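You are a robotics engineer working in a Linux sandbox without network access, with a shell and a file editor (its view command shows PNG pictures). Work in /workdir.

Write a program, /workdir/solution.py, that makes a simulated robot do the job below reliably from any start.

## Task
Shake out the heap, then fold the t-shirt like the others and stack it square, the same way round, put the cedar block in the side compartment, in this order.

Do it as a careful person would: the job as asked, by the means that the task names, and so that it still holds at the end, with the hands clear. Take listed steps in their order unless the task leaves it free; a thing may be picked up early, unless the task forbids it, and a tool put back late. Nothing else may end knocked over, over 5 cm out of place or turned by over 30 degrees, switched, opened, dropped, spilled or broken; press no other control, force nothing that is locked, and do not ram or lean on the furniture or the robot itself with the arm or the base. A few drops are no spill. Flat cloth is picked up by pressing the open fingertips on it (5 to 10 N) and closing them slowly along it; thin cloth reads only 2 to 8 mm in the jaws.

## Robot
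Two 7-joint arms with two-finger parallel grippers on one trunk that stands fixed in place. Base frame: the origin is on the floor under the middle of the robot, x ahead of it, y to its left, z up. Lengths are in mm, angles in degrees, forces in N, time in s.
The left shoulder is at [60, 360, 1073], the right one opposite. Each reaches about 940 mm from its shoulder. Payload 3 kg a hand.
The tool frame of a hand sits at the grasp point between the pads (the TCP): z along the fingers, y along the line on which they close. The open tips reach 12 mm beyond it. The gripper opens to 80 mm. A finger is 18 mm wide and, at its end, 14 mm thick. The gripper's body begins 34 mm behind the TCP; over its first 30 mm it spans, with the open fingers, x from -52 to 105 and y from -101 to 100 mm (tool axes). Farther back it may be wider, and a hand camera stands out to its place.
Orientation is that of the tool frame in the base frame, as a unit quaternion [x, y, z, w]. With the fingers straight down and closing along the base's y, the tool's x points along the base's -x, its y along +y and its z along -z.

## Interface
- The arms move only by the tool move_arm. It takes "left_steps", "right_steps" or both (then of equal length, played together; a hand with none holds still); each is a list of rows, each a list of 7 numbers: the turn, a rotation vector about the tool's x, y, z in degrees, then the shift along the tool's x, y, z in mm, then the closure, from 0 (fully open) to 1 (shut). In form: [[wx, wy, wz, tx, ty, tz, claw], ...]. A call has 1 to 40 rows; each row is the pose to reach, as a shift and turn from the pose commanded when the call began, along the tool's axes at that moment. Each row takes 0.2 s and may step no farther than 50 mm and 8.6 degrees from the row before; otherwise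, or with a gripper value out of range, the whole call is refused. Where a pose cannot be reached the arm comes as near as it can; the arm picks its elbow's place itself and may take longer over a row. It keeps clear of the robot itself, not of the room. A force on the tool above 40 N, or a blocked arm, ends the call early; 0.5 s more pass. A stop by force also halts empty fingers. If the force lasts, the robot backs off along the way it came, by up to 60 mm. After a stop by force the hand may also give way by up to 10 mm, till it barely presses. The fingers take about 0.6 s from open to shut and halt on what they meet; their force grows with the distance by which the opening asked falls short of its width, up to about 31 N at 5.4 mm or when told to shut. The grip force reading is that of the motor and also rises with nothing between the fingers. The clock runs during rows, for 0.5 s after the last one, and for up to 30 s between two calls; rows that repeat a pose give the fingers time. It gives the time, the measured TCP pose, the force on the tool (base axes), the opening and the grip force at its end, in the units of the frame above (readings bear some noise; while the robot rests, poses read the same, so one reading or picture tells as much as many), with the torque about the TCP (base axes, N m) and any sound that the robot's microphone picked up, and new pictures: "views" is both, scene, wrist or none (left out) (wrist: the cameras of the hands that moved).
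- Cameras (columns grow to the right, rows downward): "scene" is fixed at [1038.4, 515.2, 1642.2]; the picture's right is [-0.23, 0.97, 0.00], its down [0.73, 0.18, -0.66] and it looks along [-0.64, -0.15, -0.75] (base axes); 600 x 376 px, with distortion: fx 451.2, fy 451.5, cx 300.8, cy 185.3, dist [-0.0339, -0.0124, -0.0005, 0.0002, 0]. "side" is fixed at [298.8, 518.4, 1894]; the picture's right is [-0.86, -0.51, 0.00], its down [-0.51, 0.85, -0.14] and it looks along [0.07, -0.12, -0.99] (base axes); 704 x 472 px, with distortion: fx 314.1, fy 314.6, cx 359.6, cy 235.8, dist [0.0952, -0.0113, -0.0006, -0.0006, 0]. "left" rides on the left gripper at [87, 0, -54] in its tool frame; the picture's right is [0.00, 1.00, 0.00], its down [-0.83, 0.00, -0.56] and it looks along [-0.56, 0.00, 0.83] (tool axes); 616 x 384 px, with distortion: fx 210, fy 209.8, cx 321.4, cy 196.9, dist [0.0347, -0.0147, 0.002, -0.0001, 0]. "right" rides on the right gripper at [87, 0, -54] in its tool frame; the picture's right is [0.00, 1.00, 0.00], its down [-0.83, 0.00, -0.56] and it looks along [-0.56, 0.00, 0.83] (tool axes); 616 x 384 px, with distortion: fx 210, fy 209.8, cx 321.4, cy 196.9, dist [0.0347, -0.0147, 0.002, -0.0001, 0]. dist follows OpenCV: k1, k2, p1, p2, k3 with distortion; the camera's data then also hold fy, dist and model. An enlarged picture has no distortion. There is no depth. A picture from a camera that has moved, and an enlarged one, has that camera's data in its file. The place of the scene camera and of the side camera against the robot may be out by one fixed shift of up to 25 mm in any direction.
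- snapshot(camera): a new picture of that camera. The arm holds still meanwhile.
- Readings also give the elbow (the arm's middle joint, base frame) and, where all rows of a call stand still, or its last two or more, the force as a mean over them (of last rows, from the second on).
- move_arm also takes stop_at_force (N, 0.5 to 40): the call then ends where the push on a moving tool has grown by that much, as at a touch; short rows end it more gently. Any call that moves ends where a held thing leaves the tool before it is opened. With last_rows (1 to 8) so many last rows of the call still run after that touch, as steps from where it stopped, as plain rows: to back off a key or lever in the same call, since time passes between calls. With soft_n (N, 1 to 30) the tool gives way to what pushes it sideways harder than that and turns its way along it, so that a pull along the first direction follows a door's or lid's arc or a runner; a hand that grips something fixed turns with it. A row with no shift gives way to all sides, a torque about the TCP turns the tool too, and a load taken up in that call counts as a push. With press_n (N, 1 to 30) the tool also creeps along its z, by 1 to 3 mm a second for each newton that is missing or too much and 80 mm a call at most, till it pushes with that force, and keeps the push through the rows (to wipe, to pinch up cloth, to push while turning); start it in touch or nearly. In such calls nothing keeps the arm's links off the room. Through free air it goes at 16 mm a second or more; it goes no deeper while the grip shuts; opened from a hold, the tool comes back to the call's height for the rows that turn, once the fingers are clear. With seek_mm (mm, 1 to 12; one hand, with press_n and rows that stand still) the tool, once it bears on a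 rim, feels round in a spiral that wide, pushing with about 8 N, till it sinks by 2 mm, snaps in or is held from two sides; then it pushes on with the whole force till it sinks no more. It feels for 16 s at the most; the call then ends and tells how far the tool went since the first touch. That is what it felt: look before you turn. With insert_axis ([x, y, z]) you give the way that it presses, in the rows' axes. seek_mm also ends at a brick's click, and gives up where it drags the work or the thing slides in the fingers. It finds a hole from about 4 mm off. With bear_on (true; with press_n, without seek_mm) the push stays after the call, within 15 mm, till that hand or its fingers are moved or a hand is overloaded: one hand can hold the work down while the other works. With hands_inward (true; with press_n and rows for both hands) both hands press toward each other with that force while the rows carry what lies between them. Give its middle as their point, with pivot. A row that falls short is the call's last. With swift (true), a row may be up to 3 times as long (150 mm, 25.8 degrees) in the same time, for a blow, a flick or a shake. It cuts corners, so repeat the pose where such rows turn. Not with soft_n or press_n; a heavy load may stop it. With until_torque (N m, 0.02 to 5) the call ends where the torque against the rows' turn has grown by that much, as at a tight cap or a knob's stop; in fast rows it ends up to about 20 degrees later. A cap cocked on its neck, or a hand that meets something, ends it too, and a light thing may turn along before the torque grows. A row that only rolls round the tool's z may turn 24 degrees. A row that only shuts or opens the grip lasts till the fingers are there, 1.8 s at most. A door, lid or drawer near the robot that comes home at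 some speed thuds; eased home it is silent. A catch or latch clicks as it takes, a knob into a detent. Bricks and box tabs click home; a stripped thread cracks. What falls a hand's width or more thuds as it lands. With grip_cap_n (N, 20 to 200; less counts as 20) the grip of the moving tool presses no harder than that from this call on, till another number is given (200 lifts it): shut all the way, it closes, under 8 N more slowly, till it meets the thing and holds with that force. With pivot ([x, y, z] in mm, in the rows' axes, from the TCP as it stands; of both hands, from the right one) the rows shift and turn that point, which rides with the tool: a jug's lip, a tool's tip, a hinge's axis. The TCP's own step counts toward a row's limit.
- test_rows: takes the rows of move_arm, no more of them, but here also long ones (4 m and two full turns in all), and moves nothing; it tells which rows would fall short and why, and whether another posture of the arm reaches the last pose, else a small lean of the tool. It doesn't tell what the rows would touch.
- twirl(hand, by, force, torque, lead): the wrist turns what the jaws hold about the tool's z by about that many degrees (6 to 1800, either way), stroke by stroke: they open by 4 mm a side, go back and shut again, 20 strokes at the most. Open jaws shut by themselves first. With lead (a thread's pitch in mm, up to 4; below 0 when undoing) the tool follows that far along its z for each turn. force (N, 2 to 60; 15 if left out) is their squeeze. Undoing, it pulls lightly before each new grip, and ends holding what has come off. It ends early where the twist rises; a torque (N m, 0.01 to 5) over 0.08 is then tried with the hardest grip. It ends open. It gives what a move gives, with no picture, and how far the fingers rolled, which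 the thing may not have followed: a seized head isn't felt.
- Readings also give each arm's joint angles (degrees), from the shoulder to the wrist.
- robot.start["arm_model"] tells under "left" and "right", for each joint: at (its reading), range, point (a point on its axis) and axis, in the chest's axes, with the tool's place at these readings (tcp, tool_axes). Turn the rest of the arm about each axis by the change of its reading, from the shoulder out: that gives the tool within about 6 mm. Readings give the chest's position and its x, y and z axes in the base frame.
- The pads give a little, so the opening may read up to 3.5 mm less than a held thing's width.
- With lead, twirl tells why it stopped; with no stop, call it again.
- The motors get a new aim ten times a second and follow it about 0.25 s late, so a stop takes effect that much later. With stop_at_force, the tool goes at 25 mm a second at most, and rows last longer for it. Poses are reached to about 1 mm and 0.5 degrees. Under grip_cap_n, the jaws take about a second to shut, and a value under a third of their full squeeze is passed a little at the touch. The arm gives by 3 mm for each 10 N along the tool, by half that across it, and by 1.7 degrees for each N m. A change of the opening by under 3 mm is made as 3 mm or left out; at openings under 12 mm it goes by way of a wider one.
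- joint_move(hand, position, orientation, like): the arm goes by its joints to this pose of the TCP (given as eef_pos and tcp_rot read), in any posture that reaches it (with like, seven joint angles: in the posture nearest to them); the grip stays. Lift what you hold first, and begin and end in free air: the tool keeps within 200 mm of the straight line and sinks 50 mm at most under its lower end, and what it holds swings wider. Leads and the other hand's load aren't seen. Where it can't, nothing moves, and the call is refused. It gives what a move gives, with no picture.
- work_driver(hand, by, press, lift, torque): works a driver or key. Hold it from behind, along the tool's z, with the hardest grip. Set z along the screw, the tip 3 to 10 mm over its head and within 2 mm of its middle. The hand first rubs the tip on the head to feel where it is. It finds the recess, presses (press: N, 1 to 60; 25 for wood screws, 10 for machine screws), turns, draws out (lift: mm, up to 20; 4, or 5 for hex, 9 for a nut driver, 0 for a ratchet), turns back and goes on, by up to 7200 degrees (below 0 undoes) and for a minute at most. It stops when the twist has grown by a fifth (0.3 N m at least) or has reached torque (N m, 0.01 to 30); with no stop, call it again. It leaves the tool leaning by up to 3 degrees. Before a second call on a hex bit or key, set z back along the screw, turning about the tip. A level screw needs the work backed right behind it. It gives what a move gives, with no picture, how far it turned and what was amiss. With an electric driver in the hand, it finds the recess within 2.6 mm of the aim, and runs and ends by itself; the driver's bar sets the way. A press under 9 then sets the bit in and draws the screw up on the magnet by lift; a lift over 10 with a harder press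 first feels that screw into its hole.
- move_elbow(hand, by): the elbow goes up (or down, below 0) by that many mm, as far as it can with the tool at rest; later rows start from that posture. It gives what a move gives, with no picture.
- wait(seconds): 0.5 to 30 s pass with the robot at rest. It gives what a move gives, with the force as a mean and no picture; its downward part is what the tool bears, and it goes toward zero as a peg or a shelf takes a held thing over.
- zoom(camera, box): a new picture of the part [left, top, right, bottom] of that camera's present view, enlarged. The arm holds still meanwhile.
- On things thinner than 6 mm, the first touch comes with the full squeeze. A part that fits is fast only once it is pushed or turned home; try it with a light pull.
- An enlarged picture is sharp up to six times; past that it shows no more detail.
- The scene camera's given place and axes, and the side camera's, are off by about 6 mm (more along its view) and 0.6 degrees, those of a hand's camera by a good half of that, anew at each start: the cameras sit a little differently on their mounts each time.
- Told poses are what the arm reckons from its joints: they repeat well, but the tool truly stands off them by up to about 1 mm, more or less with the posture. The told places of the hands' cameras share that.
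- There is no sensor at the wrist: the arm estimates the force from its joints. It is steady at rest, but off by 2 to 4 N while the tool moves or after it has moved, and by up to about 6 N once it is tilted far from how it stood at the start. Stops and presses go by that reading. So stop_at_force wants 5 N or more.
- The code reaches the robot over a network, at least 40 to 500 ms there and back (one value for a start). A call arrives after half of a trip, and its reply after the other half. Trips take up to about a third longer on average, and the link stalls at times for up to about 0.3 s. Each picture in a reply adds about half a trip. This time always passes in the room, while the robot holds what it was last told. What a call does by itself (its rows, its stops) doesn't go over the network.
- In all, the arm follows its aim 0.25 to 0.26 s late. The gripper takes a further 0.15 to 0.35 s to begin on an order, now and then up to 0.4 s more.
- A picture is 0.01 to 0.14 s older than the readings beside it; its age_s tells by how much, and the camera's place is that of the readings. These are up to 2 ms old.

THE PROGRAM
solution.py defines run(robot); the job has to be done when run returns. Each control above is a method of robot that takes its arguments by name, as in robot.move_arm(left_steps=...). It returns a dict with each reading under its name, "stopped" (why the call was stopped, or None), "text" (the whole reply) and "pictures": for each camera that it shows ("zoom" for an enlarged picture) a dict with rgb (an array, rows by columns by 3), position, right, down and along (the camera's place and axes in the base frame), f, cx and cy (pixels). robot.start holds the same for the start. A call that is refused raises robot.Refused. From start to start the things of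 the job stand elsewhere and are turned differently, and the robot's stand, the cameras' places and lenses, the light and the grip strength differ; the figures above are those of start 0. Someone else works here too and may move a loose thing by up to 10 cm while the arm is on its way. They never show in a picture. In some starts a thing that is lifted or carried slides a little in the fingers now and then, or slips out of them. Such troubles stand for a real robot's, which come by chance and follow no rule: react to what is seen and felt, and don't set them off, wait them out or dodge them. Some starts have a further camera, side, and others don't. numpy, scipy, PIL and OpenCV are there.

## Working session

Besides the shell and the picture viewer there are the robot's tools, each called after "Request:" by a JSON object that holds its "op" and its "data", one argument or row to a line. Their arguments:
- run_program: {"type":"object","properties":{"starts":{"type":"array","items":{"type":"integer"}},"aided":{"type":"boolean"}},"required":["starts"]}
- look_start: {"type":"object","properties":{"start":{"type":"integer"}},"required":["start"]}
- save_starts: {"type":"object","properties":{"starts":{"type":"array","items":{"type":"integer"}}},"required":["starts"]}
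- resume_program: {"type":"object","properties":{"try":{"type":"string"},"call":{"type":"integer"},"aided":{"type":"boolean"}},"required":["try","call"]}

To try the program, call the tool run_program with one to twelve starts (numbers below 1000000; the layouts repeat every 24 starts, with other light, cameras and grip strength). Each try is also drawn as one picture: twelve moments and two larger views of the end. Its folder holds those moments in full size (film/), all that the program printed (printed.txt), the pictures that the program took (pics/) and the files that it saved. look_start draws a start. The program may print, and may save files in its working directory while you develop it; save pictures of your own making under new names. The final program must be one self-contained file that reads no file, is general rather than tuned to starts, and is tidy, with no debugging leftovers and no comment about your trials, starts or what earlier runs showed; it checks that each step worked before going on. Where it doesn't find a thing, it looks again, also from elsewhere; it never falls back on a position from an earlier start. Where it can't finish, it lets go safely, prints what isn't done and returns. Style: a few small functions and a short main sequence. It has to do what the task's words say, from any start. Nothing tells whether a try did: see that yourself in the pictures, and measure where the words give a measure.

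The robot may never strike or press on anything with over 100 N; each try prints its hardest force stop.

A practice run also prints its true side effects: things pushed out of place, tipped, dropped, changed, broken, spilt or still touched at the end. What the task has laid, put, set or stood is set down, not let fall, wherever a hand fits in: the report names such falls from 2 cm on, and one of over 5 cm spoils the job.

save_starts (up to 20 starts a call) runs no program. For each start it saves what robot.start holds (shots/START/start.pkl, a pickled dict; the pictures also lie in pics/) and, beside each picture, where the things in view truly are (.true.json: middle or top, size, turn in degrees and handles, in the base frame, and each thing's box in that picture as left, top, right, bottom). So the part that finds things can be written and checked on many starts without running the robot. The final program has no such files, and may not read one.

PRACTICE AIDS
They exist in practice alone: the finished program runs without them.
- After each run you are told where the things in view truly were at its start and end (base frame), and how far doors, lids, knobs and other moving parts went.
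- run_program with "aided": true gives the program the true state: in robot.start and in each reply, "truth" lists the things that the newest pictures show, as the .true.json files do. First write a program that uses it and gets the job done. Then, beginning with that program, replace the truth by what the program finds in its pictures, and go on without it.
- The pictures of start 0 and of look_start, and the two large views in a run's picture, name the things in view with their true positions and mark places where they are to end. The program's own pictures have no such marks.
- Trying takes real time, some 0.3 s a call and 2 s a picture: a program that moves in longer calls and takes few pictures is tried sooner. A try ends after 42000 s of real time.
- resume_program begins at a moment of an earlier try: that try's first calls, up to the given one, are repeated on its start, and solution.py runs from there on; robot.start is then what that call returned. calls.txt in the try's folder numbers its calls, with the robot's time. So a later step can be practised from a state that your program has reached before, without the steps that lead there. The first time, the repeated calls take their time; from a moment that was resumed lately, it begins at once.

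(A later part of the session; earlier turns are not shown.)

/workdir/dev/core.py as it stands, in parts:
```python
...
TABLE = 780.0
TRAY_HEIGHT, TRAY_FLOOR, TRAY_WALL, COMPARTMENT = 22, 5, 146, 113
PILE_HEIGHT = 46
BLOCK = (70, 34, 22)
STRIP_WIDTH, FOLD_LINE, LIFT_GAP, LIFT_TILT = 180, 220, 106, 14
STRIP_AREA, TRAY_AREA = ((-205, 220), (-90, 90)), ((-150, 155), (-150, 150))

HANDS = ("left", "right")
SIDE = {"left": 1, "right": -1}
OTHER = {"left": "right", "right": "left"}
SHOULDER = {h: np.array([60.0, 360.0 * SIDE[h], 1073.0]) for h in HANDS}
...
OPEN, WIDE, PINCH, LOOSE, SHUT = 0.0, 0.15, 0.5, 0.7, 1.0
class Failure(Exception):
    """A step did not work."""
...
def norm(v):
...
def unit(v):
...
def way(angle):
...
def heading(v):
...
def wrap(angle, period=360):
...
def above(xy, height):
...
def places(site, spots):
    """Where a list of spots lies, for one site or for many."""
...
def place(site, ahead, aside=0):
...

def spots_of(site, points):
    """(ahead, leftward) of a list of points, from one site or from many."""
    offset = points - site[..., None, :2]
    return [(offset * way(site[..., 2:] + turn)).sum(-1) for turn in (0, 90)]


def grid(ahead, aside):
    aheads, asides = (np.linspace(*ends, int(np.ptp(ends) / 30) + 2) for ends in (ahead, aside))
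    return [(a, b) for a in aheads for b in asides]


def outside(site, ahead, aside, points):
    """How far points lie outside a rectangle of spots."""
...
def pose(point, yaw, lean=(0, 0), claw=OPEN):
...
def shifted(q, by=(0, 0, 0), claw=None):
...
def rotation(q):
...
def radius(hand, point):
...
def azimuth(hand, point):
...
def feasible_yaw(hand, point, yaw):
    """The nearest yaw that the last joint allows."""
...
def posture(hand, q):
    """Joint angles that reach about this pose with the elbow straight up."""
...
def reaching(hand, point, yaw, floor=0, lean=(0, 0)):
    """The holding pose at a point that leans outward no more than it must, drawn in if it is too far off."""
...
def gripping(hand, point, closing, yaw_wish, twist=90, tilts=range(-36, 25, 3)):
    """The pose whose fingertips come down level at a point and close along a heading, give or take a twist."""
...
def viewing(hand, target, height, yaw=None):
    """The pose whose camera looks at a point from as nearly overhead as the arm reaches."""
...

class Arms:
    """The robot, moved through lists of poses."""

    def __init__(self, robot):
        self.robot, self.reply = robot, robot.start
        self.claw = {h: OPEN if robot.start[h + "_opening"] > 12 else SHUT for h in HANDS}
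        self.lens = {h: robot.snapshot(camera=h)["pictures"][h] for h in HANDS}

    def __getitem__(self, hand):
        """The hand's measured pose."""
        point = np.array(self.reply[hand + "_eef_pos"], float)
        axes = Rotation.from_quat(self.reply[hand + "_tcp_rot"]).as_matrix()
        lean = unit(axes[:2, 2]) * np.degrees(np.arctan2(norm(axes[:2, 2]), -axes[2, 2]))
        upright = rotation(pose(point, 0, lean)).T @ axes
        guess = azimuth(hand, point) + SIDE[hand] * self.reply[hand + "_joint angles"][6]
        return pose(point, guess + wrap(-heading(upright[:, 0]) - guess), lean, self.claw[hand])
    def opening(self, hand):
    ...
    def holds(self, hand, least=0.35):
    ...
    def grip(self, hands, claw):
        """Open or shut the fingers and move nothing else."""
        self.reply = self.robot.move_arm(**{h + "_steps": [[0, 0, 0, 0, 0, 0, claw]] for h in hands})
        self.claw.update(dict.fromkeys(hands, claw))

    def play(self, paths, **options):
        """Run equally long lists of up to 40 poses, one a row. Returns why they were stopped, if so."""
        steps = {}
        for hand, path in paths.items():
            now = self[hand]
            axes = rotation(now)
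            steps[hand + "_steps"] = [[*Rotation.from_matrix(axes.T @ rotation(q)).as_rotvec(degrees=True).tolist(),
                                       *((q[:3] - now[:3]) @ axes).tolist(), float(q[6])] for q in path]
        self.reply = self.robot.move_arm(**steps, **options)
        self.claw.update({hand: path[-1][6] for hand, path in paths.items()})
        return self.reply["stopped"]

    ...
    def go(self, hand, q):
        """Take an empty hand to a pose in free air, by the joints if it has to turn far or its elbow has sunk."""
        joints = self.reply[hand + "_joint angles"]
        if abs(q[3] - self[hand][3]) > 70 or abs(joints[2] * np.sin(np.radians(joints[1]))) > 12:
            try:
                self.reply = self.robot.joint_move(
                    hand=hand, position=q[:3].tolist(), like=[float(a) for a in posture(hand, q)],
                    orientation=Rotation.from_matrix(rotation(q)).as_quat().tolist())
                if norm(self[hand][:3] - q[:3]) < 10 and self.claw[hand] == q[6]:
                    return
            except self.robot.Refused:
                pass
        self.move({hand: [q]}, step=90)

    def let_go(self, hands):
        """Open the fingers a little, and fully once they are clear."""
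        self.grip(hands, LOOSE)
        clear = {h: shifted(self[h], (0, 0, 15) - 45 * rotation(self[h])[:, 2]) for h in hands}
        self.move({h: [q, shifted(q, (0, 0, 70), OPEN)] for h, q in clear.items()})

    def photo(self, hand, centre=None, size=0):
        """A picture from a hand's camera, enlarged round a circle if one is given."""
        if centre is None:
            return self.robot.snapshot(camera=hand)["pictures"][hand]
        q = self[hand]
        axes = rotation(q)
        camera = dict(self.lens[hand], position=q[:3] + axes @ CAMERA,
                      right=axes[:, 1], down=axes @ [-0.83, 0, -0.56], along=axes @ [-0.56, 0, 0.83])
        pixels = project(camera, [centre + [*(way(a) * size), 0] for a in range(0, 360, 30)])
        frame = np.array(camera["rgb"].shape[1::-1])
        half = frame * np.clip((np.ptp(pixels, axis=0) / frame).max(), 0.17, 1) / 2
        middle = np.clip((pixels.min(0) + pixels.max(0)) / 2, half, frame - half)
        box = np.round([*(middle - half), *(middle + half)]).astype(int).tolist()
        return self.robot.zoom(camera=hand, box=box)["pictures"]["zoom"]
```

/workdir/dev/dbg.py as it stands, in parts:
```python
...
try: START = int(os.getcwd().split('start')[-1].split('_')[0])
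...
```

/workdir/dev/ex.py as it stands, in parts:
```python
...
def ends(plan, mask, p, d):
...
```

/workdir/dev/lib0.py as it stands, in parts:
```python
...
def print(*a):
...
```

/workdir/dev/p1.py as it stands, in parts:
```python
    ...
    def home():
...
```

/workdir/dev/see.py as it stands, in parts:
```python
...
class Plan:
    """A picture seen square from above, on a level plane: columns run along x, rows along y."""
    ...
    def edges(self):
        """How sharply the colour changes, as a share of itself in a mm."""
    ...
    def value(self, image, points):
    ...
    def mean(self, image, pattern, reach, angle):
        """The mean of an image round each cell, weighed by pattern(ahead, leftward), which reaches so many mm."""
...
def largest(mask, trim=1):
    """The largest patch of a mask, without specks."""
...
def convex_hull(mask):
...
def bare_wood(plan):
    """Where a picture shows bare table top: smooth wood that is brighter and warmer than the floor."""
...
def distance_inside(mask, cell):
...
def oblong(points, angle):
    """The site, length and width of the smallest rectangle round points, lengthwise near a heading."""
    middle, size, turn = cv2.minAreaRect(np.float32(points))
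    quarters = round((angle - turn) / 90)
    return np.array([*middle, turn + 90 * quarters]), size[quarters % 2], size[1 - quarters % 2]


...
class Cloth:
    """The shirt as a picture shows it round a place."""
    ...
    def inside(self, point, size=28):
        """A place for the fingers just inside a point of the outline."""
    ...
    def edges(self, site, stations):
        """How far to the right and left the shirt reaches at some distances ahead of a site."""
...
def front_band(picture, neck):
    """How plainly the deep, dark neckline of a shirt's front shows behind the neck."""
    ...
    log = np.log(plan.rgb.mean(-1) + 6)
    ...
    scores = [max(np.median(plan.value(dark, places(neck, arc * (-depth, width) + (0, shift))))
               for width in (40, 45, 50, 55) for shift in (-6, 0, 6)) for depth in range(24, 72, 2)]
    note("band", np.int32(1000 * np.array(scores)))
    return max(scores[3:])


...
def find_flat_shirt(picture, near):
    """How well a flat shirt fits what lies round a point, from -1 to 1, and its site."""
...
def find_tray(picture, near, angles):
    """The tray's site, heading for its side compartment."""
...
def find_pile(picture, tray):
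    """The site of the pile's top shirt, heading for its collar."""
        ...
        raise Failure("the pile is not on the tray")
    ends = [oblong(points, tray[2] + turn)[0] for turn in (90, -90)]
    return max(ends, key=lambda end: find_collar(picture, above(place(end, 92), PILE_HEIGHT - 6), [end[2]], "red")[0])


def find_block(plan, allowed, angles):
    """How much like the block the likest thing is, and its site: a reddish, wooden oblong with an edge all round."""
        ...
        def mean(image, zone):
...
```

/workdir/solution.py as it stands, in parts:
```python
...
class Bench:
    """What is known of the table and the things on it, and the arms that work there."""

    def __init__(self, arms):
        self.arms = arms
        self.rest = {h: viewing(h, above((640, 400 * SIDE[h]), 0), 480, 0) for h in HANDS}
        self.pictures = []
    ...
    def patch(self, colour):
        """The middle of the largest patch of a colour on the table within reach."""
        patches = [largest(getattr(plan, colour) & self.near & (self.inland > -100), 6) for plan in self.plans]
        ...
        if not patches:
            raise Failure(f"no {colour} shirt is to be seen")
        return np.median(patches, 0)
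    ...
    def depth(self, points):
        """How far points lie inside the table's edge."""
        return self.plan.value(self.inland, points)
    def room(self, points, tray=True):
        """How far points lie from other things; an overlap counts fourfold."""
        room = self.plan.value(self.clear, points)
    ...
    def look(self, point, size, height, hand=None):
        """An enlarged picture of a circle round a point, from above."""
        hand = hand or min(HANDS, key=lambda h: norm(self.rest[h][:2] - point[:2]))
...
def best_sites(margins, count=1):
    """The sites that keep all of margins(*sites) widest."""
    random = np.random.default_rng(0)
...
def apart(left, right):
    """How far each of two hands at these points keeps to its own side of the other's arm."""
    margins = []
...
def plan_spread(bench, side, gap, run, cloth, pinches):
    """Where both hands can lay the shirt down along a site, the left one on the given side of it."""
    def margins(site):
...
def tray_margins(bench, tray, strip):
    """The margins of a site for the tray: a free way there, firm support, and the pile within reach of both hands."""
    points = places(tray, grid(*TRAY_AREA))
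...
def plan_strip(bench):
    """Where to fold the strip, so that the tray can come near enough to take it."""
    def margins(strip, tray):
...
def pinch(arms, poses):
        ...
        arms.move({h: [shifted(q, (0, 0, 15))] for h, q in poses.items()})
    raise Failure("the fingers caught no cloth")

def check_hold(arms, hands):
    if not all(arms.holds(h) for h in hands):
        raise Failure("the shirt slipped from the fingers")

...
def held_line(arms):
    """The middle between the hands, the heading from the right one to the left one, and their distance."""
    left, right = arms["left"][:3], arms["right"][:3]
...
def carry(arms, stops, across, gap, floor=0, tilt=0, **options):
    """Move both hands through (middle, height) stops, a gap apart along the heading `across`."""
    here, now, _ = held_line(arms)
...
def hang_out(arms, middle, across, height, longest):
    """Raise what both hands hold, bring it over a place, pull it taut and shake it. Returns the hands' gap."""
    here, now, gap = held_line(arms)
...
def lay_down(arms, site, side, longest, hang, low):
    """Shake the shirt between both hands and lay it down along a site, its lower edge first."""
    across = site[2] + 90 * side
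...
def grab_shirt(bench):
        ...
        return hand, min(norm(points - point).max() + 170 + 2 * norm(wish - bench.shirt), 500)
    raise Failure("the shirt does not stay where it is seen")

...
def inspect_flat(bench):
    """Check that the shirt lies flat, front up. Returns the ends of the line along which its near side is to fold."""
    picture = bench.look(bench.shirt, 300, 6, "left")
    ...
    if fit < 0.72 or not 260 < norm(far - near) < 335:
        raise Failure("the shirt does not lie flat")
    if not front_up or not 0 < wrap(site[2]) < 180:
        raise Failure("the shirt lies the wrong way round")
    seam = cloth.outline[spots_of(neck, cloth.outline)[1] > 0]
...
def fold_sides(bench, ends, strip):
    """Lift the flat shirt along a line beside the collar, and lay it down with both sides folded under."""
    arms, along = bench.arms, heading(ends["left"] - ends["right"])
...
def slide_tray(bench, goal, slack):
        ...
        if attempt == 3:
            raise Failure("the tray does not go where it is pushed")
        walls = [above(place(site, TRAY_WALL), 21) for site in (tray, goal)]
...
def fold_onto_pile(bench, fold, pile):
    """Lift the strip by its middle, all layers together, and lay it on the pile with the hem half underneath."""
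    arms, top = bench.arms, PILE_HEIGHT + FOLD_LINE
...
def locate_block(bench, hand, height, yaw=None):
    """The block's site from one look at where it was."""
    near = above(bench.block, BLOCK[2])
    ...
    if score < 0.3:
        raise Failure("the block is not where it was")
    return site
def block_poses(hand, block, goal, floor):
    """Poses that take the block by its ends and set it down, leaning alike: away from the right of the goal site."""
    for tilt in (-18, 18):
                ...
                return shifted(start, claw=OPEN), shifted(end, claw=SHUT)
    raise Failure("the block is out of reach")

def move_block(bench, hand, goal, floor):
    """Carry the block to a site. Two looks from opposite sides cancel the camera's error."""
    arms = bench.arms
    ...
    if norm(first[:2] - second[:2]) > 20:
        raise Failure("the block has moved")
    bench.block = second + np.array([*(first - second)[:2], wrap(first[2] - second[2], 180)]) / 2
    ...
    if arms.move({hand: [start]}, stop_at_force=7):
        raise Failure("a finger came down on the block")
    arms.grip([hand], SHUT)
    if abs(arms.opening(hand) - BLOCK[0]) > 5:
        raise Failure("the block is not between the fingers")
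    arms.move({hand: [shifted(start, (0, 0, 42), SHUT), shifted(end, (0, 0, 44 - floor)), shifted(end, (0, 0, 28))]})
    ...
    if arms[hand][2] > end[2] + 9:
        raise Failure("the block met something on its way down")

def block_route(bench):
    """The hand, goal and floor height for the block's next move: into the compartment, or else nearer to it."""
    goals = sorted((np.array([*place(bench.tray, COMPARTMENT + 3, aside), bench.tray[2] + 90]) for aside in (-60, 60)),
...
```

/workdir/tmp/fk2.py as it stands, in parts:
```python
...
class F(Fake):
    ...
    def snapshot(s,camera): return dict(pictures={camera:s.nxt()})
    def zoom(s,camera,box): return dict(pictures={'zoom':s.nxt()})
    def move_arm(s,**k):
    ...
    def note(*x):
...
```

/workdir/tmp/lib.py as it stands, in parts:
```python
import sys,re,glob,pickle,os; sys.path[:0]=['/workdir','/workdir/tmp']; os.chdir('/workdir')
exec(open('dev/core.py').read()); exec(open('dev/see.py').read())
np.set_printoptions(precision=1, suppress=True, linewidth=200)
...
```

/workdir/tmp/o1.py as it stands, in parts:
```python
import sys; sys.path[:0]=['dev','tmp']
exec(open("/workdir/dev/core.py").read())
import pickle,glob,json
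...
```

```bash
cd /workdir && python3 - <<'E'
import re
def sub(s,a,b,n=1):
    assert s.count(a)>=1,a
    assert n==0 or s.count(a)==n,(a,s.count(a))
    return s.replace(a,b)
c=open('dev/core.py').read()
c=sub(c,"PILE_HEIGHT = 46\n","PILE_HEIGHT, FOLDED_SIZE = 46, np.array([229, 189])\n")
c=sub(c,"= 180, 220, 106, 14","= 172, 226, 106, 14")
c=sub(c,"STRIP_AREA, TRAY_AREA = ((-205, 220), (-90, 90)), ((-150, 155), (-150, 150))\n",
 "STRIP_AREA, TRAY_AREA = ((-200, 226), (-88, 88)), ((-150, 155), (-150, 150))\nPATIENCE_S = 750\n")
c=sub(c,'''def spots_of(site, points):''','''def site_at(site, ahead, aside=0, turn=0):
    return np.concatenate([place(site, ahead, aside), site[..., 2:] + turn], -1)


def spots_of(site, points):''')
c=sub(c,'''def grid(ahead, aside):''','''def spot_of(site, point):
    return np.ravel(spots_of(site, point[None, :2]))


def grid(ahead, aside):''')
c=sub(c,'''class Arms:
    """The robot, moved through lists of poses."""

    def __init__(self, robot):
        self.robot, self.reply = robot, robot.start
        self.claw = {h: OPEN if robot.start[h + "_opening"] > 12 else SHUT for h in HANDS}
        self.lens = {h: robot.snapshot(camera=h)["pictures"][h] for h in HANDS}
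''','''def rows_between(start, stop, step):
    """Rows from one pose of each hand to another; they are short where a hand comes down near the table."""
    change, shares = stop - start, np.linspace(0, 1, 100)
    size = np.maximum(norm(change[:, :3]), 5.7 * (abs(change[:, 3]) + norm(change[:, 4:6])) * min(step / 30, 1)).max()
    low = np.maximum(TABLE + 75 - start[:, 2] - shares[:, None] * change[:, 2], 0).max(1)
    count = shares * size / step + (np.maximum.accumulate(low) - low[0]) / 25
    rows = start + np.interp(np.linspace(0, count[-1], int(count[-1]) + 2)[1:], count, shares)[:, None, None] * change
    rows[:, :, 6] = stop[:, 6]
    return list(rows)


class Arms:
    """The robot, moved through lists of poses."""

    def __init__(self, robot):
        self.robot, self.reply = robot, robot.start
        self.claw = dict.fromkeys(HANDS, OPEN)
        self.lens = {h: self.photo(h) for h in HANDS}

    def call(self, control, **arguments):
        try:
            return getattr(self.robot, control)(**arguments)
        except self.robot.Refused as refusal:
            raise Failure(refusal) from None
''')
c=sub(c,'self.robot.move_arm(**{h + "_steps": [[0, 0, 0, 0, 0, 0, claw]] for h in hands})','self.call("move_arm", **{h + "_steps": [[0, 0, 0, 0, 0, 0, claw]] for h in hands})')
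a=c.index('        self.reply = self.robot.move_arm(**steps, **options)'); b=c.index('    def let_go(')
c=c[:a]+'''        self.reply = self.call("move_arm", **steps, **options)
        self.claw.update({hand: path[-1][6] for hand, path in paths.items()})
        return self.reply["stopped"]

    def part_elbows(self):
        """If the arms have just been in each other's way, swing the elbows outward. Returns whether they were."""
        cramped = "other arm" in self.reply["text"]
        for hand in HANDS if cramped else ():
            aside = SIDE[hand] * spot_of(np.array([*SHOULDER[hand][:2], azimuth(hand, self[hand])]), np.array(self.reply[hand + "_elbow"]))[1]
            note("elbow", hand, round(aside))
            if aside < 130:
                with suppress(Failure):
                    self.reply = self.call("move_elbow", hand=hand, by=-25)
        return cramped

    def move(self, goals, step=45.0, **options):
        """Take each hand through its list of poses, all in step. Returns True if a touch ended the move."""
        hands = list(goals)
        stops = np.stack([goals[h] for h in hands], 1)
        if step > 48:
            options["swift"] = True
        for _ in range(6):
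            rows, legs = [np.array([self[h] for h in hands])], []
            for leg, stop in enumerate(stops):
                rows += rows_between(rows[-1], stop, step)
                legs += [leg] * (len(rows) - 1 - len(legs))
            rows = np.array(rows[1:41])
            stopped = self.play(dict(zip(hands, rows.swapaxes(0, 1))), **options)
            if not self.part_elbows() and stopped:
                if "stop_at_force" in options:
                    return True
                raise Failure(stopped)
            miss = norm(np.concatenate([rows, stops[-1:]])[:, :, :4] - [self[h][:4] for h in hands]).max(1)
            if miss[-1] < 10 and len(legs) <= 40:
                return False
            stops = stops[legs[np.argmin(miss[:-1])]:]
        raise Failure("an arm could not get where it was to go")

    def go(self, hand, q):
        """Take an empty hand to a pose in free air, by the joints if it has to turn far or its elbow has sunk."""
        if self[hand][2] < TABLE + 100:
            self.move({hand: [shifted(self[hand], (0, 0, 100))]})
        joints = self.reply[hand + "_joint angles"]
        if abs(q[3] - self[hand][3]) > 70 or abs(joints[2] * np.sin(np.radians(joints[1]))) > 12:
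            with suppress(Failure):
                self.reply = self.call("joint_move", hand=hand, position=q[:3].tolist(), like=[float(a) for a in posture(hand, q)],
                                       orientation=Rotation.from_matrix(rotation(q)).as_quat().tolist())
                if norm(self[hand][:3] - q[:3]) < 10 and self.claw[hand] == q[6]:
                    return
        self.move({hand: [q]}, step=90)

'''+c[b:]
c=sub(c,'self.robot.snapshot(camera=hand)','self.call("snapshot", camera=hand)')
c=sub(c,'self.robot.zoom(camera=hand, box=box)','self.call("zoom", camera=hand, box=box)')
open('dev/core.py','w').write(c)

s=open('dev/see.py').read()
s=sub(s,"for depth in range(24, 72, 2)]","for depth in range(42, 74, 2)]")
s=sub(s,"    return max(scores[3:])","    return max(scores)")
open('dev/see.py','w').write(s)
E
cat > dev/job.py <<'E'


# ---------------------------------------------------------------- the table

class Bench:
    """What is known of the table and the things on it, and the arms that work there.

    `corner` is the site of a hem corner of the shirt, and `hanger` that of a place to lift it by so that
    the wanted corner hangs lowest; both head out of the cloth, and are None while they are not known.
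    """

    def __init__(self, arms, nearer):
        self.arms, self.corner, self.hanger = arms, None, None
        self.rest = {h: viewing(h, above((640 - nearer, (400 - nearer) * SIDE[h]), 0), 480, 0) for h in HANDS}
        self.lookouts = {"left": pose(self.rest["left"][:3], 85, 5 * way(85)), "right": viewing("right", above((680, 0), 0), 480, 0)}
        self.look_round()
        self.map_table()
        pile = self.patch("red")
        hand = nearest_hand(pile)
        self.rest[hand] = viewing(hand, above(pile, 0), 440)
        self.photograph(self.rest)
        self.map_table()
        pile = self.patch("red")
        picture = arms.photo(hand, above(pile, TRAY_HEIGHT), 260)
        self.home = self.tray = find_tray(picture, pile, range(0, 360, 3))
        pile = find_pile(picture, self.tray)
        self.pile_spot = (*spot_of(self.tray, pile), wrap(pile[2] - self.tray[2]))
        self.shirt, self.block = self.patch("yellow"), self.likeliest_block()
        self.map_room()
        note("bench", self.home, pile, self.shirt, self.block)

    def photograph(self, poses):
        self.arms.move({h: [q] for h, q in poses.items()}, step=100)
        self.pictures += [self.arms.photo(h) for h in poses]
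        self.plans = [Plan(picture, above((500, 100), 0), (700, 1200), 4) for picture in self.pictures]

    def look_round(self):
        """Take new pictures of the whole table from several places."""
        self.pictures = []
        for hand in reversed(HANDS):
            self.withdraw(hand)
        for poses in (self.rest, self.lookouts):
            self.photograph(poses)

    def map_table(self):
        """Work out where the table top lies and where it is bare."""
        self.plan = self.plans[0]
        self.near = np.minimum(*(radius(h, self.plan.xy) for h in HANDS)) < 950
        bare = np.any([bare_wood(plan) for plan in self.plans], 0)
        heap = max((largest(plan.yellow & self.near, 6) for plan in self.plans), key=np.sum)
        labels, _ = ndimage.label(bare)
        overlap = np.bincount(labels[bare & convex_hull(largest(bare) | heap)], minlength=labels.max() + 1)
        self.bare = bare & ((overlap > 0.2 * np.bincount(labels.ravel())) | (overlap > 1000))[labels]
        self.inland = distance_inside(convex_hull(self.bare), self.plan.cell)

    def patch(self, colour):
        """The middle of the largest patch of a colour on the table within reach."""
        patches = [largest(getattr(plan, colour) & self.near & (self.inland > -100), 6) for plan in self.plans]
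        patches = [self.plan.xy[p].mean(0) for p in patches if p.sum() > max(0.6 * max(map(np.sum, patches)), 600)]
        if not patches:
            raise Failure(f"no {colour} shirt is to be seen")
        return np.median(patches, 0)

    def likeliest_block(self):
        finds = []
        for picture in self.pictures:
            plan = Plan(picture, above((600, 100), BLOCK[2]), (400, 800), 3.5)
            allowed = (self.depth(plan.xy) > 10) & (norm(plan.xy - picture["position"][:2]) < 550)
            finds.append(find_block(plan, allowed & (outside(self.tray, *TRAY_AREA, plan.xy) > 12), range(0, 180, 10)))
        note("blocks", *[(round(float(s), 2), site) for s, site in finds])
        return max(finds, key=lambda find: sum(max(s, 0) for s, site in finds if norm(site[:2] - find[1][:2]) < 25) + find[0])[1]

    def map_room(self):
        """Work out how far each place is from the things that stay; the heap and the tray do not count."""
        xy = self.plan.xy
        heap = np.sum([plan.yellow for plan in self.plans], 0) >= 0.5 * np.maximum(np.sum([plan.seen for plan in self.plans], 0), 1)
        heap = ndimage.binary_dilation(largest(heap & (norm(xy - self.shirt) < 250)), iterations=6)
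        taken = (self.inland > 12) & ~self.bare & ~heap & (outside(self.home, *TRAY_AREA, xy) > 30)
        taken = ndimage.binary_opening(taken) | (outside(self.block, (-35, 35), (-17, 17), xy) < 4)
        self.clear = distance_inside(~taken, self.plan.cell)

    def depth(self, points):
        """How far points lie inside the table's edge."""
        return self.plan.value(self.inland, points)

    def room(self, points, tray=True):
        """How far points lie from other things; an overlap counts fourfold."""
        room = self.plan.value(self.clear, points)
        for site in (self.home, self.tray) if tray else ():
            room = np.minimum(room, outside(site, *TRAY_AREA, points))
        return np.minimum(room, 4 * room)

    def level(self, point):
        """The height of the cloth at a point: on the table or on the pile."""
        return 8 + PILE_HEIGHT * (outside(self.tray, *TRAY_AREA, point[None, :2])[0] < -15)

    def hindrance(self, hand, points, level):
        """By how much points are too far off, too near the table's edge or too near other things to be gripped."""
        shortfalls = radius(hand, points) - 812, 25 - self.depth(points), 45 - self.room(points, tray=level < TRAY_HEIGHT)
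        return np.maximum(shortfalls, 0).max(0)

    def pile(self, tray):
        return site_at(tray, *self.pile_spot)

    def withdraw(self, hand):
        if not self.arms.holds(hand) and norm(self.arms[hand][:3] - self.rest[hand][:3]) > 20:
            self.arms.go(hand, self.rest[hand])

    def look(self, point, size, height, hand=None):
        """An enlarged picture of a circle round a point, from above."""
        hand = hand or min(HANDS, key=lambda h: norm(self.rest[h][:2] - point[:2]))
        self.withdraw(OTHER[hand])
        with suppress(Failure):
            self.arms.go(hand, viewing(hand, above(point, height), max(300, 1.7 * size)))
        return self.arms.photo(hand, above(point, height), size)


def nearest_hand(point):
    return min(HANDS, key=lambda h: radius(h, point))


def study_table(arms):
    for nearer in (0, 60):
        with suppress(Failure):
            return Bench(arms, nearer)
    return Bench(arms, 120)


# ---------------------------------------------------------------- choosing where to work

def best_sites(margins, count=1):
    """The sites that keep all of margins(*sites) widest."""
    random = np.random.default_rng(0)
    sites = random.uniform([250, -800, -180], [950, 900, 180], (4000 * count ** 2, count, 3))
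    for spread in 0.8 ** np.arange(16):
        narrowest = np.array([m.reshape(len(sites), -1).min(1) for m in margins(*sites.swapaxes(0, 1))])
        order = np.argsort(np.logaddexp.reduce(-narrowest / 12, 0))[:80]
        best, margin = sites[order[0]], narrowest[:, order[0]]
        sites = np.vstack([sites[order], np.repeat(sites[order], 12, 0) + random.normal(size=(960, count, 3)) * spread * [60, 60, 20]])
    note("site", best.ravel(), np.round(margin).astype(int))
    return best


def reach(hand, points, limit, least=380):
    """How far points lie within a hand's reach, and not too near either shoulder."""
    return np.min([limit - radius(hand, points), radius(hand, points) - least, radius(OTHER[hand], points) - 235], 0)


def apart(left, right):
    """How far each of two hands at these points keeps to its own side of the other's arm."""
    margins = []
    for hand, own, other in (("left", left, right), ("right", right, left)):
        out, offset = unit(own - SHOULDER[hand][:2]), other - own
        margins.append(SIDE[hand] * (offset[..., 0] * out[..., 1] - offset[..., 1] * out[..., 0])
                       + np.maximum((offset * out).sum(-1), 0))
    return np.minimum(*margins)


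def plan_trail(bench, holder, taker, hang, low):
    """Where one hand can draw the shirt out, rather to the right, for a hand to take its trailing tip."""
    run, held_up = hang - low + 30, low > 100

    def margins(site):
        tip, end = places(site, [(10, 0), (50 if held_up else 130, 0)]), place(site, run)
        yield from (reach(holder, site[..., :2], 900), reach(holder, end, 900 if held_up else 855), reach(taker, tip, 810))
        yield from (bench.room(places(site, grid((-45 if held_up else -20, run), (-70, 70)))), bench.depth(tip) - 50)
        yield bench.depth(end) + (60 if held_up else -30)
        yield norm(places(site, [(0, 0), (run, 0)]) - bench.rest[OTHER[holder]][:2]) - 260
        yield apart(tip[..., 0, :], end) - 120 if held_up else 100 - 70 * way(site[..., 2])[..., 1]
    return best_sites(margins)[0]


def plan_spread(bench, side, gap, run, cloth, pinches):
    """Where both hands can lay the shirt down along a site, the left one on the given side of it."""
    def margins(site):
        tracks = {h: places(site, [(0, side * SIDE[h] * gap / 2), (run, side * SIDE[h] * gap / 2)]) for h in HANDS}
        yield from (reach(h, tracks[h], np.array([915, 900 if run < 300 else 865])) for h in HANDS)
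        yield from (apart(*tracks.values()) - 120, bench.room(places(site, cloth)), bench.depth(places(site, cloth)) + 60)
        for hand, spot in pinches.items():
            yield from (reach(hand, place(site, *spot), 810), bench.depth(place(site, *spot)) - 35)
    return best_sites(margins)[0]


def tray_margins(bench, tray, strip):
    """The margins of a site for the tray: a free way there, firm support, and the pile within reach of both hands."""
    points = places(tray, grid(*TRAY_AREA))
    for share in (0, 0.25, 0.5, 0.75):
        on_its_way = points + share * (places(bench.home, grid(*TRAY_AREA)) - points)
        yield np.minimum(bench.room(on_its_way, tray=False), 2 * outside(strip, *STRIP_AREA, on_its_way))
    yield 2 * outside(tray, *TRAY_AREA, places(strip, grid(*STRIP_AREA)))
    yield from (3 * (bench.depth(tray[..., :2]) - 68), 3 * (62 - abs(wrap(tray[..., 2] - bench.home[2]))))
    yield reach(nearest_hand(bench.home), place(tray, TRAY_WALL), 780, 320)
    laying = {h: places(bench.pile(tray), [(ahead, SIDE[h] * LIFT_GAP / 2) for ahead in LAYING]) for h in HANDS}
    yield from (reach(h, laying[h], np.array([925, 900])) for h in HANDS)
    yield apart(*laying.values()) - 30


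def plan_strip(bench):
    """Where to fold the strip, so that the tray can come near enough to take it."""
    def margins(strip, tray):
        points = places(strip, grid(*STRIP_AREA))
        yield from (bench.room(points), (bench.depth(points) + 110) / 2.5)
        yield 2 * (bench.depth(places(strip, [(0, -55), (0, 55), (200, -55), (200, 55)])) - 25)
        folding = {h: places(strip, [(195 * SIDE[h], 85), (195 * SIDE[h], -110)]) for h in HANDS}
        lifting = {h: place(strip, 0, 103 * SIDE[h]) for h in HANDS}
        for h in HANDS:
            yield from (reach(h, folding[h], np.array([870, 922]), 330), 1.5 * reach(h, lifting[h], 795))
        yield from (apart(*folding.values()) - 90, apart(*lifting.values()) - 80)
        yield from tray_margins(bench, tray, strip)
    return best_sites(margins, 2)[0]


# ---------------------------------------------------------------- handling cloth

def pinch(arms, poses, thickness=1.5):
    """Press the open fingertips on cloth and close them along it; once more if they catch less than a thickness."""
    for hand, q in poses.items():
        arms.go(hand, shifted(q, -130 * rotation(q)[:, 2]))
    for push, least in ((8, thickness), (10, 0.6)):
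        arms.move({h: [q] for h, q in poses.items()}, step=35)
        if any(arms[h][2] > q[2] + 7 for h, q in poses.items()):
            raise Failure("a finger came down on something hard")
        start = min(q[6] for q in poses.values())
        claws = [start, *np.linspace(start, SHUT, round(11 - 10 * start)), SHUT]
        if arms.play({h: [shifted(arms[h], (*way(q[3]) * 0.6 * (row % 2), 0), claw) for row, claw in enumerate(claws)]
                      for h, q in poses.items()}, press_n=push):
            arms.part_elbows()
            arms.grip(poses, SHUT)
        poses = {h: q for h, q in poses.items() if not arms.holds(h, least)}
        if not poses:
            return
        arms.grip(poses, start)
        arms.move({h: [shifted(q, (0, 0, 15))] for h, q in poses.items()})
    raise Failure("the fingers caught no cloth")


def check_hold(arms, hands):
    if not all(arms.holds(h) for h in hands):
        raise Failure("the shirt slipped from the fingers")


def shake(arms, hands):
    arms.move({h: [shifted(arms[h], (0, 0, -90 * low)) for low in (1, 1, 0, 0) * 2] for h in hands}, step=100)
    check_hold(arms, hands)


def held_line(arms):
    """The middle between the hands, the heading from the right one to the left one, and their distance."""
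    left, right = arms["left"][:3], arms["right"][:3]
    return (left + right)[:2] / 2, heading(left - right), norm(left - right)


def carry(arms, stops, across, gap, floor=0, tilt=0, **options):
    """Move both hands through (middle, height) stops, a gap apart along the heading `across`."""
    here, now, _ = held_line(arms)
    turn = wrap(across - now)
    height = (arms["left"][2] + arms["right"][2]) / 2 - TABLE
    shares = np.linspace(0, 1, int(abs(turn) / 20) + 2)[1:]
    stops = ([(here + s * (stops[0][0] - here), height + s * (stops[0][1] - height), s * turn) for s in shares]
             + [(middle, height, turn) for middle, height in stops[1:]])
    goals = {h: [] for h in HANDS}
    for middle, height, turned in stops:
        outward = {h: SIDE[h] * way(now + turned) for h in HANDS}
        for _ in range(3):
            points = {h: above(middle + outward[h] * gap / 2, height) for h in HANDS}
            poses = {h: reaching(h, points[h], arms[h][3] + turned, floor, -tilt * outward[h]) for h in HANDS}
            middle = middle + sum(poses[h][:2] - points[h][:2] for h in HANDS)
        for h in HANDS:
            goals[h].append(poses[h])
    arms.move(goals, **options)
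    check_hold(arms, HANDS)


def hang_out(arms, middle, across, height, shortest, longest):
    """Raise what both hands hold, bring it over a place, pull it taut and shake it. Returns the hands' gap."""
    here, now, gap = held_line(arms)
    gap = min(gap, longest - 40)
    carry(arms, [(here, height)], now, gap - 10)
    carry(arms, [(middle, height)], across, gap - 10)
    carry(arms, [(middle, height)], across, longest, stop_at_force=5)
    note("taut", round(gap), round(held_line(arms)[2]))
    gap = held_line(arms)[2] - 10
    carry(arms, [(middle, height)], across, gap)
    if gap < shortest:
        arms.let_go(["right"])
        raise Failure("the hands hold the shirt by the wrong places")
    shake(arms, HANDS)
    return gap


def lay_down(arms, site, side, lengths, hang, low):
    """Shake the shirt between both hands and lay it down along a site, its lower edge first."""
    across = site[2] + 90 * side
    gap = hang_out(arms, place(site, (hang - low) / 2), across, hang + 105, *lengths)
    carry(arms, [(site[:2], hang + 10)] + [(site[:2], hang)] * 2 + [(place(site, hang - low), low)], across, gap - 5, step=35)


def trail(bench, hand, taker, hang, low):
    """Lift the shirt with one hand, shake it, and draw it out so that its lowest tip trails. Returns the tip's site."""
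    arms, site = bench.arms, plan_trail(bench, hand, taker, hang, low)
    bench.withdraw(OTHER[hand])
    arms.move({hand: [reaching(hand, above(arms[hand], 570), arms[hand][3])]})
    shake(arms, [hand])
    yaw = azimuth(hand, site)
    arms.move({hand: [reaching(hand, above(site, height), yaw) for height in (540, hang, hang)]})
    arms.move({hand: [reaching(hand, above(place(site, hang - low + 30), low), yaw)]}, step=35)
    bench.shirt = place(site, hang / 2)
    check_hold(arms, [hand])
    return site_at(site, 50 if low > 100 else 110, turn=180)


def put_down(bench, hand, hang=480):
    """Shake the shirt with the hand that holds it, lay it down and let go. Returns the site of its lowest tip."""
    tip = trail(bench, hand, "right", hang, 30)
    bench.arms.let_go([hand])
    return tip


def take_edge(bench, hand, site, lane=200):
    """Pinch the shirt just inside its foremost point in a lane along a site; farther in if that catches nothing."""
    level = bench.level(site)
    for size in (32, 55):
        cloth = Cloth(bench.look(site, 200, level, hand), above(site, level), 300)
        bench.shirt = cloth.points.mean(0)
        ahead, aside = spots_of(site, cloth.outline)
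        edge = cloth.outline[np.argmax(ahead - 2 * np.maximum(abs(aside) - lane, 0) - 3 * bench.hindrance(hand, cloth.outline, level))]
        point = cloth.inside(edge, size)
        note("tip", hand, point, size, bench.hindrance(hand, edge[None], level))
        out = azimuth(hand, point)
        closing = 90 + (out if size < 40 else heading(edge - point))
        with suppress(Failure):
            return pinch(bench.arms, {hand: gripping(hand, above(point, level + 16), closing, out)})
    raise Failure("the edge of the shirt could not be picked up")


def hand_for(point):
    return "right" if radius("right", point) < 800 else nearest_hand(point)


def locate_shirt(bench):
    """The points that the shirt covers, seen from above it."""
    for _ in range(4):
        level, before = bench.level(bench.shirt) + 17, bench.shirt
        try:
            points = Cloth(bench.look(before, 300, level, hand_for(before)), above(before, level), 420).points
        except Failure:
            bench.look_round()
            bench.shirt = bench.patch("yellow")
            continue
        bench.shirt = points.mean(0)
        if norm(before - bench.shirt) < 150:
            return points
    raise Failure("the shirt does not stay where it is seen")


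def grab_heap(bench):
    """Take hold of the shirt by its middle. Returns the hand, and how far the shirt will hang down from it."""
    arms, points = bench.arms, locate_shirt(bench)
    hand, level = hand_for(bench.shirt), bench.level(bench.shirt)
    point = points[np.argmin(norm(points - bench.shirt) + 5 * bench.hindrance(hand, points, level))]
    out = azimuth(hand, point)
    q = shifted(gripping(hand, above(point, level + 34), out + 90, out), claw=OPEN)
    bench.withdraw(OTHER[hand])
    arms.go(hand, shifted(q, (0, 0, 100)))
    arms.move({hand: [shifted(q, (0, 0, 40))]})
    arms.move({hand: [q]}, stop_at_force=8)
    arms.grip([hand], SHUT)
    if not arms.holds(hand, 1.5):
        arms.grip([hand], PINCH)
        pinch(arms, {hand: arms[hand]})
    return hand, min(norm(points - point).max() + 170 + 2 * norm(point - bench.shirt), 500)


# ---------------------------------------------------------------- the tray

def locate_tray(bench):
    """Look where the tray stands. Returns the picture."""
    picture = bench.look(bench.tray, 250, TRAY_HEIGHT, nearest_hand(bench.home))
    bench.tray = find_tray(picture, bench.tray, bench.tray[2] + np.arange(-45, 46, 3))
    return picture


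def tray_is_at(bench, site, slack=15):
    return norm(bench.tray[:2] - site[:2]) < slack and abs(wrap(bench.tray[2] - site[2])) < slack / 3


def push_tray(bench, goal):
    """Take the tray by the outer wall of its side compartment and slide it toward a site."""
    arms, hand, tray = bench.arms, nearest_hand(bench.home), bench.tray
    turn = wrap(goal[2] - tray[2])
    walls = [above(place(site, TRAY_WALL), 21) for site in (tray, goal)]
    start = gripping(hand, walls[0], tray[2], azimuth(hand, walls[0]) - 45 * SIDE[hand] - turn / 2, twist=0)
    end = gripping(hand, walls[1], goal[2], start[3] + turn, twist=0)
    for q, site in ((start, tray), (end, goal)):
        q[4:6] -= 12 * way(site[2])
    arms.go(hand, shifted(start, (0, 0, 110)))
    arms.move({hand: [shifted(start, (0, 0, 25))]})
    if not arms.move({hand: [start]}, stop_at_force=10):
        arms.grip([hand], SHUT)
    if arms.holds(hand):
        with suppress(Failure):
            arms.move({hand: [shifted(end, claw=SHUT)]}, step=25)
        bench.tray = goal + (arms[hand] - end)[[0, 1, 3]]
    arms.let_go([hand])


def slide_tray(bench, goal):
    """Bring the tray to a site. Returns the picture that shows it there."""
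    for tries_left in (3, 2, 1, 0):
        picture = locate_tray(bench)
        if tray_is_at(bench, goal):
            return picture
        if tries_left:
            push_tray(bench, goal)
    raise Failure("the tray does not go where it is pushed")


def fetch_pile(bench, fold):
    """Slide the tray to where both hands reach the pile from the strip. Returns the pile's site."""
    locate_tray(bench)
    if not tray_is_at(bench, bench.home, 30):
        bench.home = bench.tray
    picture = slide_tray(bench, best_sites(lambda tray: tray_margins(bench, tray, fold))[0])
    return find_pile(picture, bench.tray)


# ---------------------------------------------------------------- the shirt

def take_corner(bench, corner, hanger):
    """Take a hem corner with the right hand: the lowest tip, when the shirt hangs by its middle or by a shoulder."""
    if bench.arms.holds("left"):
        corner = put_down(bench, "left")
    elif hanger is not None:
        take_edge(bench, hand_for(hanger), hanger, lane=8)
        corner = put_down(bench, hand_for(hanger))
    elif corner is None:
        corner = put_down(bench, *grab_heap(bench))
    take_edge(bench, "right", corner)


def spread(bench):
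    """With a hem corner in the right hand, go by the far sleeve to the near shoulder, and lay the shirt flat.

    Returns the site of that corner.
    """
    arms = bench.arms
    take_edge(bench, "left", trail(bench, "right", "left", 500, 210))
    site = plan_spread(bench, 1, 480, 200, grid((10, 120), (-110, 90)) + grid((120, 210), (-130, 220)), {"left": (45, 30)})
    lay_down(arms, site, 1, (455, 510), 325, 125)
    arms.let_go(["left"])
    take_edge(bench, "left", site_at(site, 80, 25, 180), lane=8)
    site = plan_spread(bench, -1, 385, 350, grid((50, 350), (-205, 200)) + grid((0, 50), (-190, -50)),
                       {"left": (285, -190), "right": (285, 175)})
    lay_down(arms, site, -1, (290, 430), 372, 22)
    arms.let_go(HANDS)
    bench.shirt = place(site, 195)
    return site_at(site, 300, 150, 45)


def lay_flat(bench):
    """Shake the shirt out and lay it flat, from however it lies or hangs."""
    corner, hanger, bench.corner, bench.hanger = bench.corner, bench.hanger, None, None
    if not bench.arms.holds("right"):
        take_corner(bench, corner, hanger)
    if corner is None:
        bench.corner = spread(bench)
    else:
        bench.hanger = spread(bench)  # if the same tip fails twice, it is no hem corner


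def inspect_flat(bench):
    """Check that the shirt lies flat, front up. Returns the ends of the line along which its near side is to fold."""
    picture = bench.look(bench.shirt, 300, 6, "left")
    cloth = Cloth(picture, above(bench.shirt, 6), 400)
    fit, site = find_flat_shirt(picture, above(bench.shirt, 6))
    note("flat", round(fit, 2), site)
    if fit < 0.77:
        raise Failure("the shirt does not lie flat")
    neck = cloth.neck(place(site, 205))
    neck[2] = site[2] + wrap(neck[2] - site[2]) / 2
    front_up = front_band(bench.arms.photo("left", above(place(neck, -30), 6), 110), neck) > 0.027
    bench.corner, bench.hanger = None, site_at(neck, -40, -100 if front_up else 100)
    if not front_up or not 0 < wrap(site[2]) < 180:
        raise Failure("the shirt lies the wrong way round")
    ahead, aside = spots_of(site, cloth.outline)
    far_corner = cloth.outline[np.argmax(-aside - 1.3 * ahead)]
    seam, hem = cloth.outline[spots_of(neck, cloth.outline)[1] > 0], cloth.outline[(ahead < -150) & (aside > 0)]
    if not len(hem) or norm(far_corner - place(site, -200, -145)) > 50:
        raise Failure("the hem does not lie flat")
    top = seam[np.argmin(abs(norm(seam - neck[:2]) - 6 - STRIP_WIDTH / 2))]
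    bottom = hem[np.argmin(abs(norm(hem - far_corner) - 136 - STRIP_WIDTH / 2) + 3 * np.maximum(22 - bench.depth(hem), 0))]
    note("neck", neck, far_corner, round(norm(bottom - far_corner)), spot_of(site, bottom), bench.depth(bottom[None]))
    return {"left": cloth.inside(top, 32), "right": cloth.inside(bottom, 32) + 10 * way(site[2])}


def fold_sides(bench, ends, strip):
    """Lift the flat shirt along a line beside the collar, and lay it down with both sides folded under."""
    arms, along = bench.arms, heading(ends["left"] - ends["right"])
    turn = wrap(strip[2] - along)
    pinch(arms, {h: gripping(h, above(ends[h], 24), along + 90, azimuth(h, ends[h]) - 45 * SIDE[h] - turn / 2) for h in HANDS})
    bench.hanger = None
    gap = hang_out(arms, strip[:2], strip[2], 440, 320, 420)
    stops = [(315 - 1.5 * STRIP_WIDTH, 345)] * 3 + [(-20 - STRIP_WIDTH / 2, STRIP_WIDTH + 10), (STRIP_WIDTH / 2 - 5, 20)]
    carry(arms, [(place(strip, 0, aside), height) for aside, height in stops], strip[2], gap - 5, step=30)
    arms.let_go(HANDS)
    bench.shirt, bench.hanger = strip[:2], site_at(strip, 160, -66)


def inspect_strip(bench, strip):
    """Check that the strip is even, with the collar in its middle. Returns the site of its last fold."""
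    cloth = Cloth(bench.look(place(strip, 25), 250, 12), above(strip, 12), 330)
    site = oblong(cloth.points[spots_of(strip, cloth.points)[0] > -60], strip[2])
    neck = cloth.neck(place(site, spots_of(site, cloth.points)[0].max()))
    fold = site_at(np.array([*neck[:2], site[2]]), -FOLD_LINE)
    fold = site_at(fold, 0, cloth.edges(fold, [0]).mean())
    fold[2] += wrap(heading(neck[:2] - fold[:2]) - site[2]) / 2
    note("strip", fold, "neck", spot_of(fold, neck), round(wrap(neck[2] - fold[2])), np.round(cloth.edges(fold, range(-150, 200, 50)).T).astype(int).tolist())
    if abs(abs(cloth.edges(fold, range(-50, 151, 50))) - STRIP_WIDTH / 2).max() > 17 or abs(spot_of(fold, neck)[1]) > 18:
        raise Failure("the sides are not folded evenly")
    return fold


def fold_onto_pile(bench, fold, pile):
    """Lift the strip by its middle, all layers together, and lay it on the pile with the hem half underneath."""
    arms, top = bench.arms, PILE_HEIGHT + FOLD_LINE
    pinch(arms, {h: shifted(gripping(h, above(place(fold, 0, SIDE[h] * LIFT_GAP / 2), 30), fold[2], fold[2] - 90 * SIDE[h],
                                     10, range(LIFT_TILT, 24, 3)), claw=WIDE) for h in HANDS}, thickness=4)
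    bench.hanger = None
    here, now, gap = held_line(arms)
    first, last = (place(pile, ahead) for ahead in LAYING)
    carry(arms, [(here, 100)], now, gap + 3, tilt=LIFT_TILT, step=25)
    carry(arms, [(here, top + 30)], now, gap + 3, tilt=LIFT_TILT, step=30)
    carry(arms, [(first, top + 25)] * 3, pile[2] + 90, gap + 3, tilt=LIFT_TILT, step=30)
    carry(arms, [(first, top + 5)] * 2 + [(last, PILE_HEIGHT + 30)], pile[2] + 90, gap + 3, TRAY_HEIGHT, LIFT_TILT, step=25)
    arms.let_go(HANDS)
    bench.shirt = pile[:2]


def inspect_stack(bench, pile):
    """Check the folded shirt's size and edges against the pile's, and that its collar shows in the middle."""
    level = PILE_HEIGHT + 14
    cloth = Cloth(bench.look(pile, 190, level), above(pile, level), 260)
    low, high = np.percentile(spots_of(pile, cloth.points), (0, 100), 1)
    misfit = np.abs([high - low - FOLDED_SIZE, high - FOLDED_SIZE / 2, low + FOLDED_SIZE / 2]).max()
    bulge = abs(np.median(cloth.edges(pile, range(-90, 91, 15)), 0) - (low[1], high[1])).max()
    note("stack", low, high, high - low, "misfit", round(misfit), "bulge", round(bulge), np.round(cloth.edges(pile, range(-90, 91, 45)).T).astype(int).tolist())
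    collar = spot_of(pile, cloth.neck(place(pile, FOLDED_SIZE[0] / 2)))[1]
    note("collar", round(collar))
    if misfit > 24 or bulge > 15 or abs(collar) > 22:
        raise Failure("the folded shirt does not sit square on the pile")


def tidy_up(bench, keep_hold=False):
    """Free the hands and put the tray back. One hand may keep its hold on the shirt for the next try."""
    arms, tray_out = bench.arms, not tray_is_at(bench, bench.home)
    holder = next((h for h in reversed(HANDS) if arms.holds(h) and arms[h][2] > TABLE + 90), None)
    for hand in HANDS:
        if hand != holder and arms.claw[hand] != OPEN:
            arms.let_go([hand])
    if holder and (tray_out or not keep_hold):
        bench.corner = put_down(bench, holder)
    if tray_out:
        stacked = bench.level(bench.shirt) > PILE_HEIGHT
        slide_tray(bench, bench.home)
        if stacked:
            bench.shirt, bench.hanger = bench.pile(bench.tray)[:2], site_at(bench.pile(bench.tray), 60, -66)


def stack_shirt(bench):
    """Shake out, fold and stack the shirt, and begin again from how it lies whenever a check fails."""
    strip = plan_strip(bench)
    for tries_left in reversed(range(12)):
        try:
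            tidy_up(bench, keep_hold=True)
            lay_flat(bench)
            fold_sides(bench, inspect_flat(bench), strip)
            fold = inspect_strip(bench, strip)
            pile = fetch_pile(bench, fold)
            fold_onto_pile(bench, fold, pile)
            return inspect_stack(bench, pile)
        except Failure as failure:
            note("AGAIN", failure, traceback.format_exc().splitlines()[-6:-1:2])
            if not tries_left or bench.arms.reply["time"] > PATIENCE_S:
                raise
            print(f"Beginning the shirt again: {failure}.")


# ---------------------------------------------------------------- the block

def locate_block(bench, hand, height, yaw=None):
    """The block's site from one look at where it was."""
    near = above(bench.block, BLOCK[2])
    bench.arms.go(hand, viewing(hand, near, height, yaw))
    plan = Plan(bench.arms.photo(hand, near, 0.5 * height), near, 0.6 * height, 1.5)
    score, site = find_block(plan, bench.depth(plan.xy) > 0, range(0, 180, 3))
    note("block", round(score, 2), site)
    if score < 0.3:
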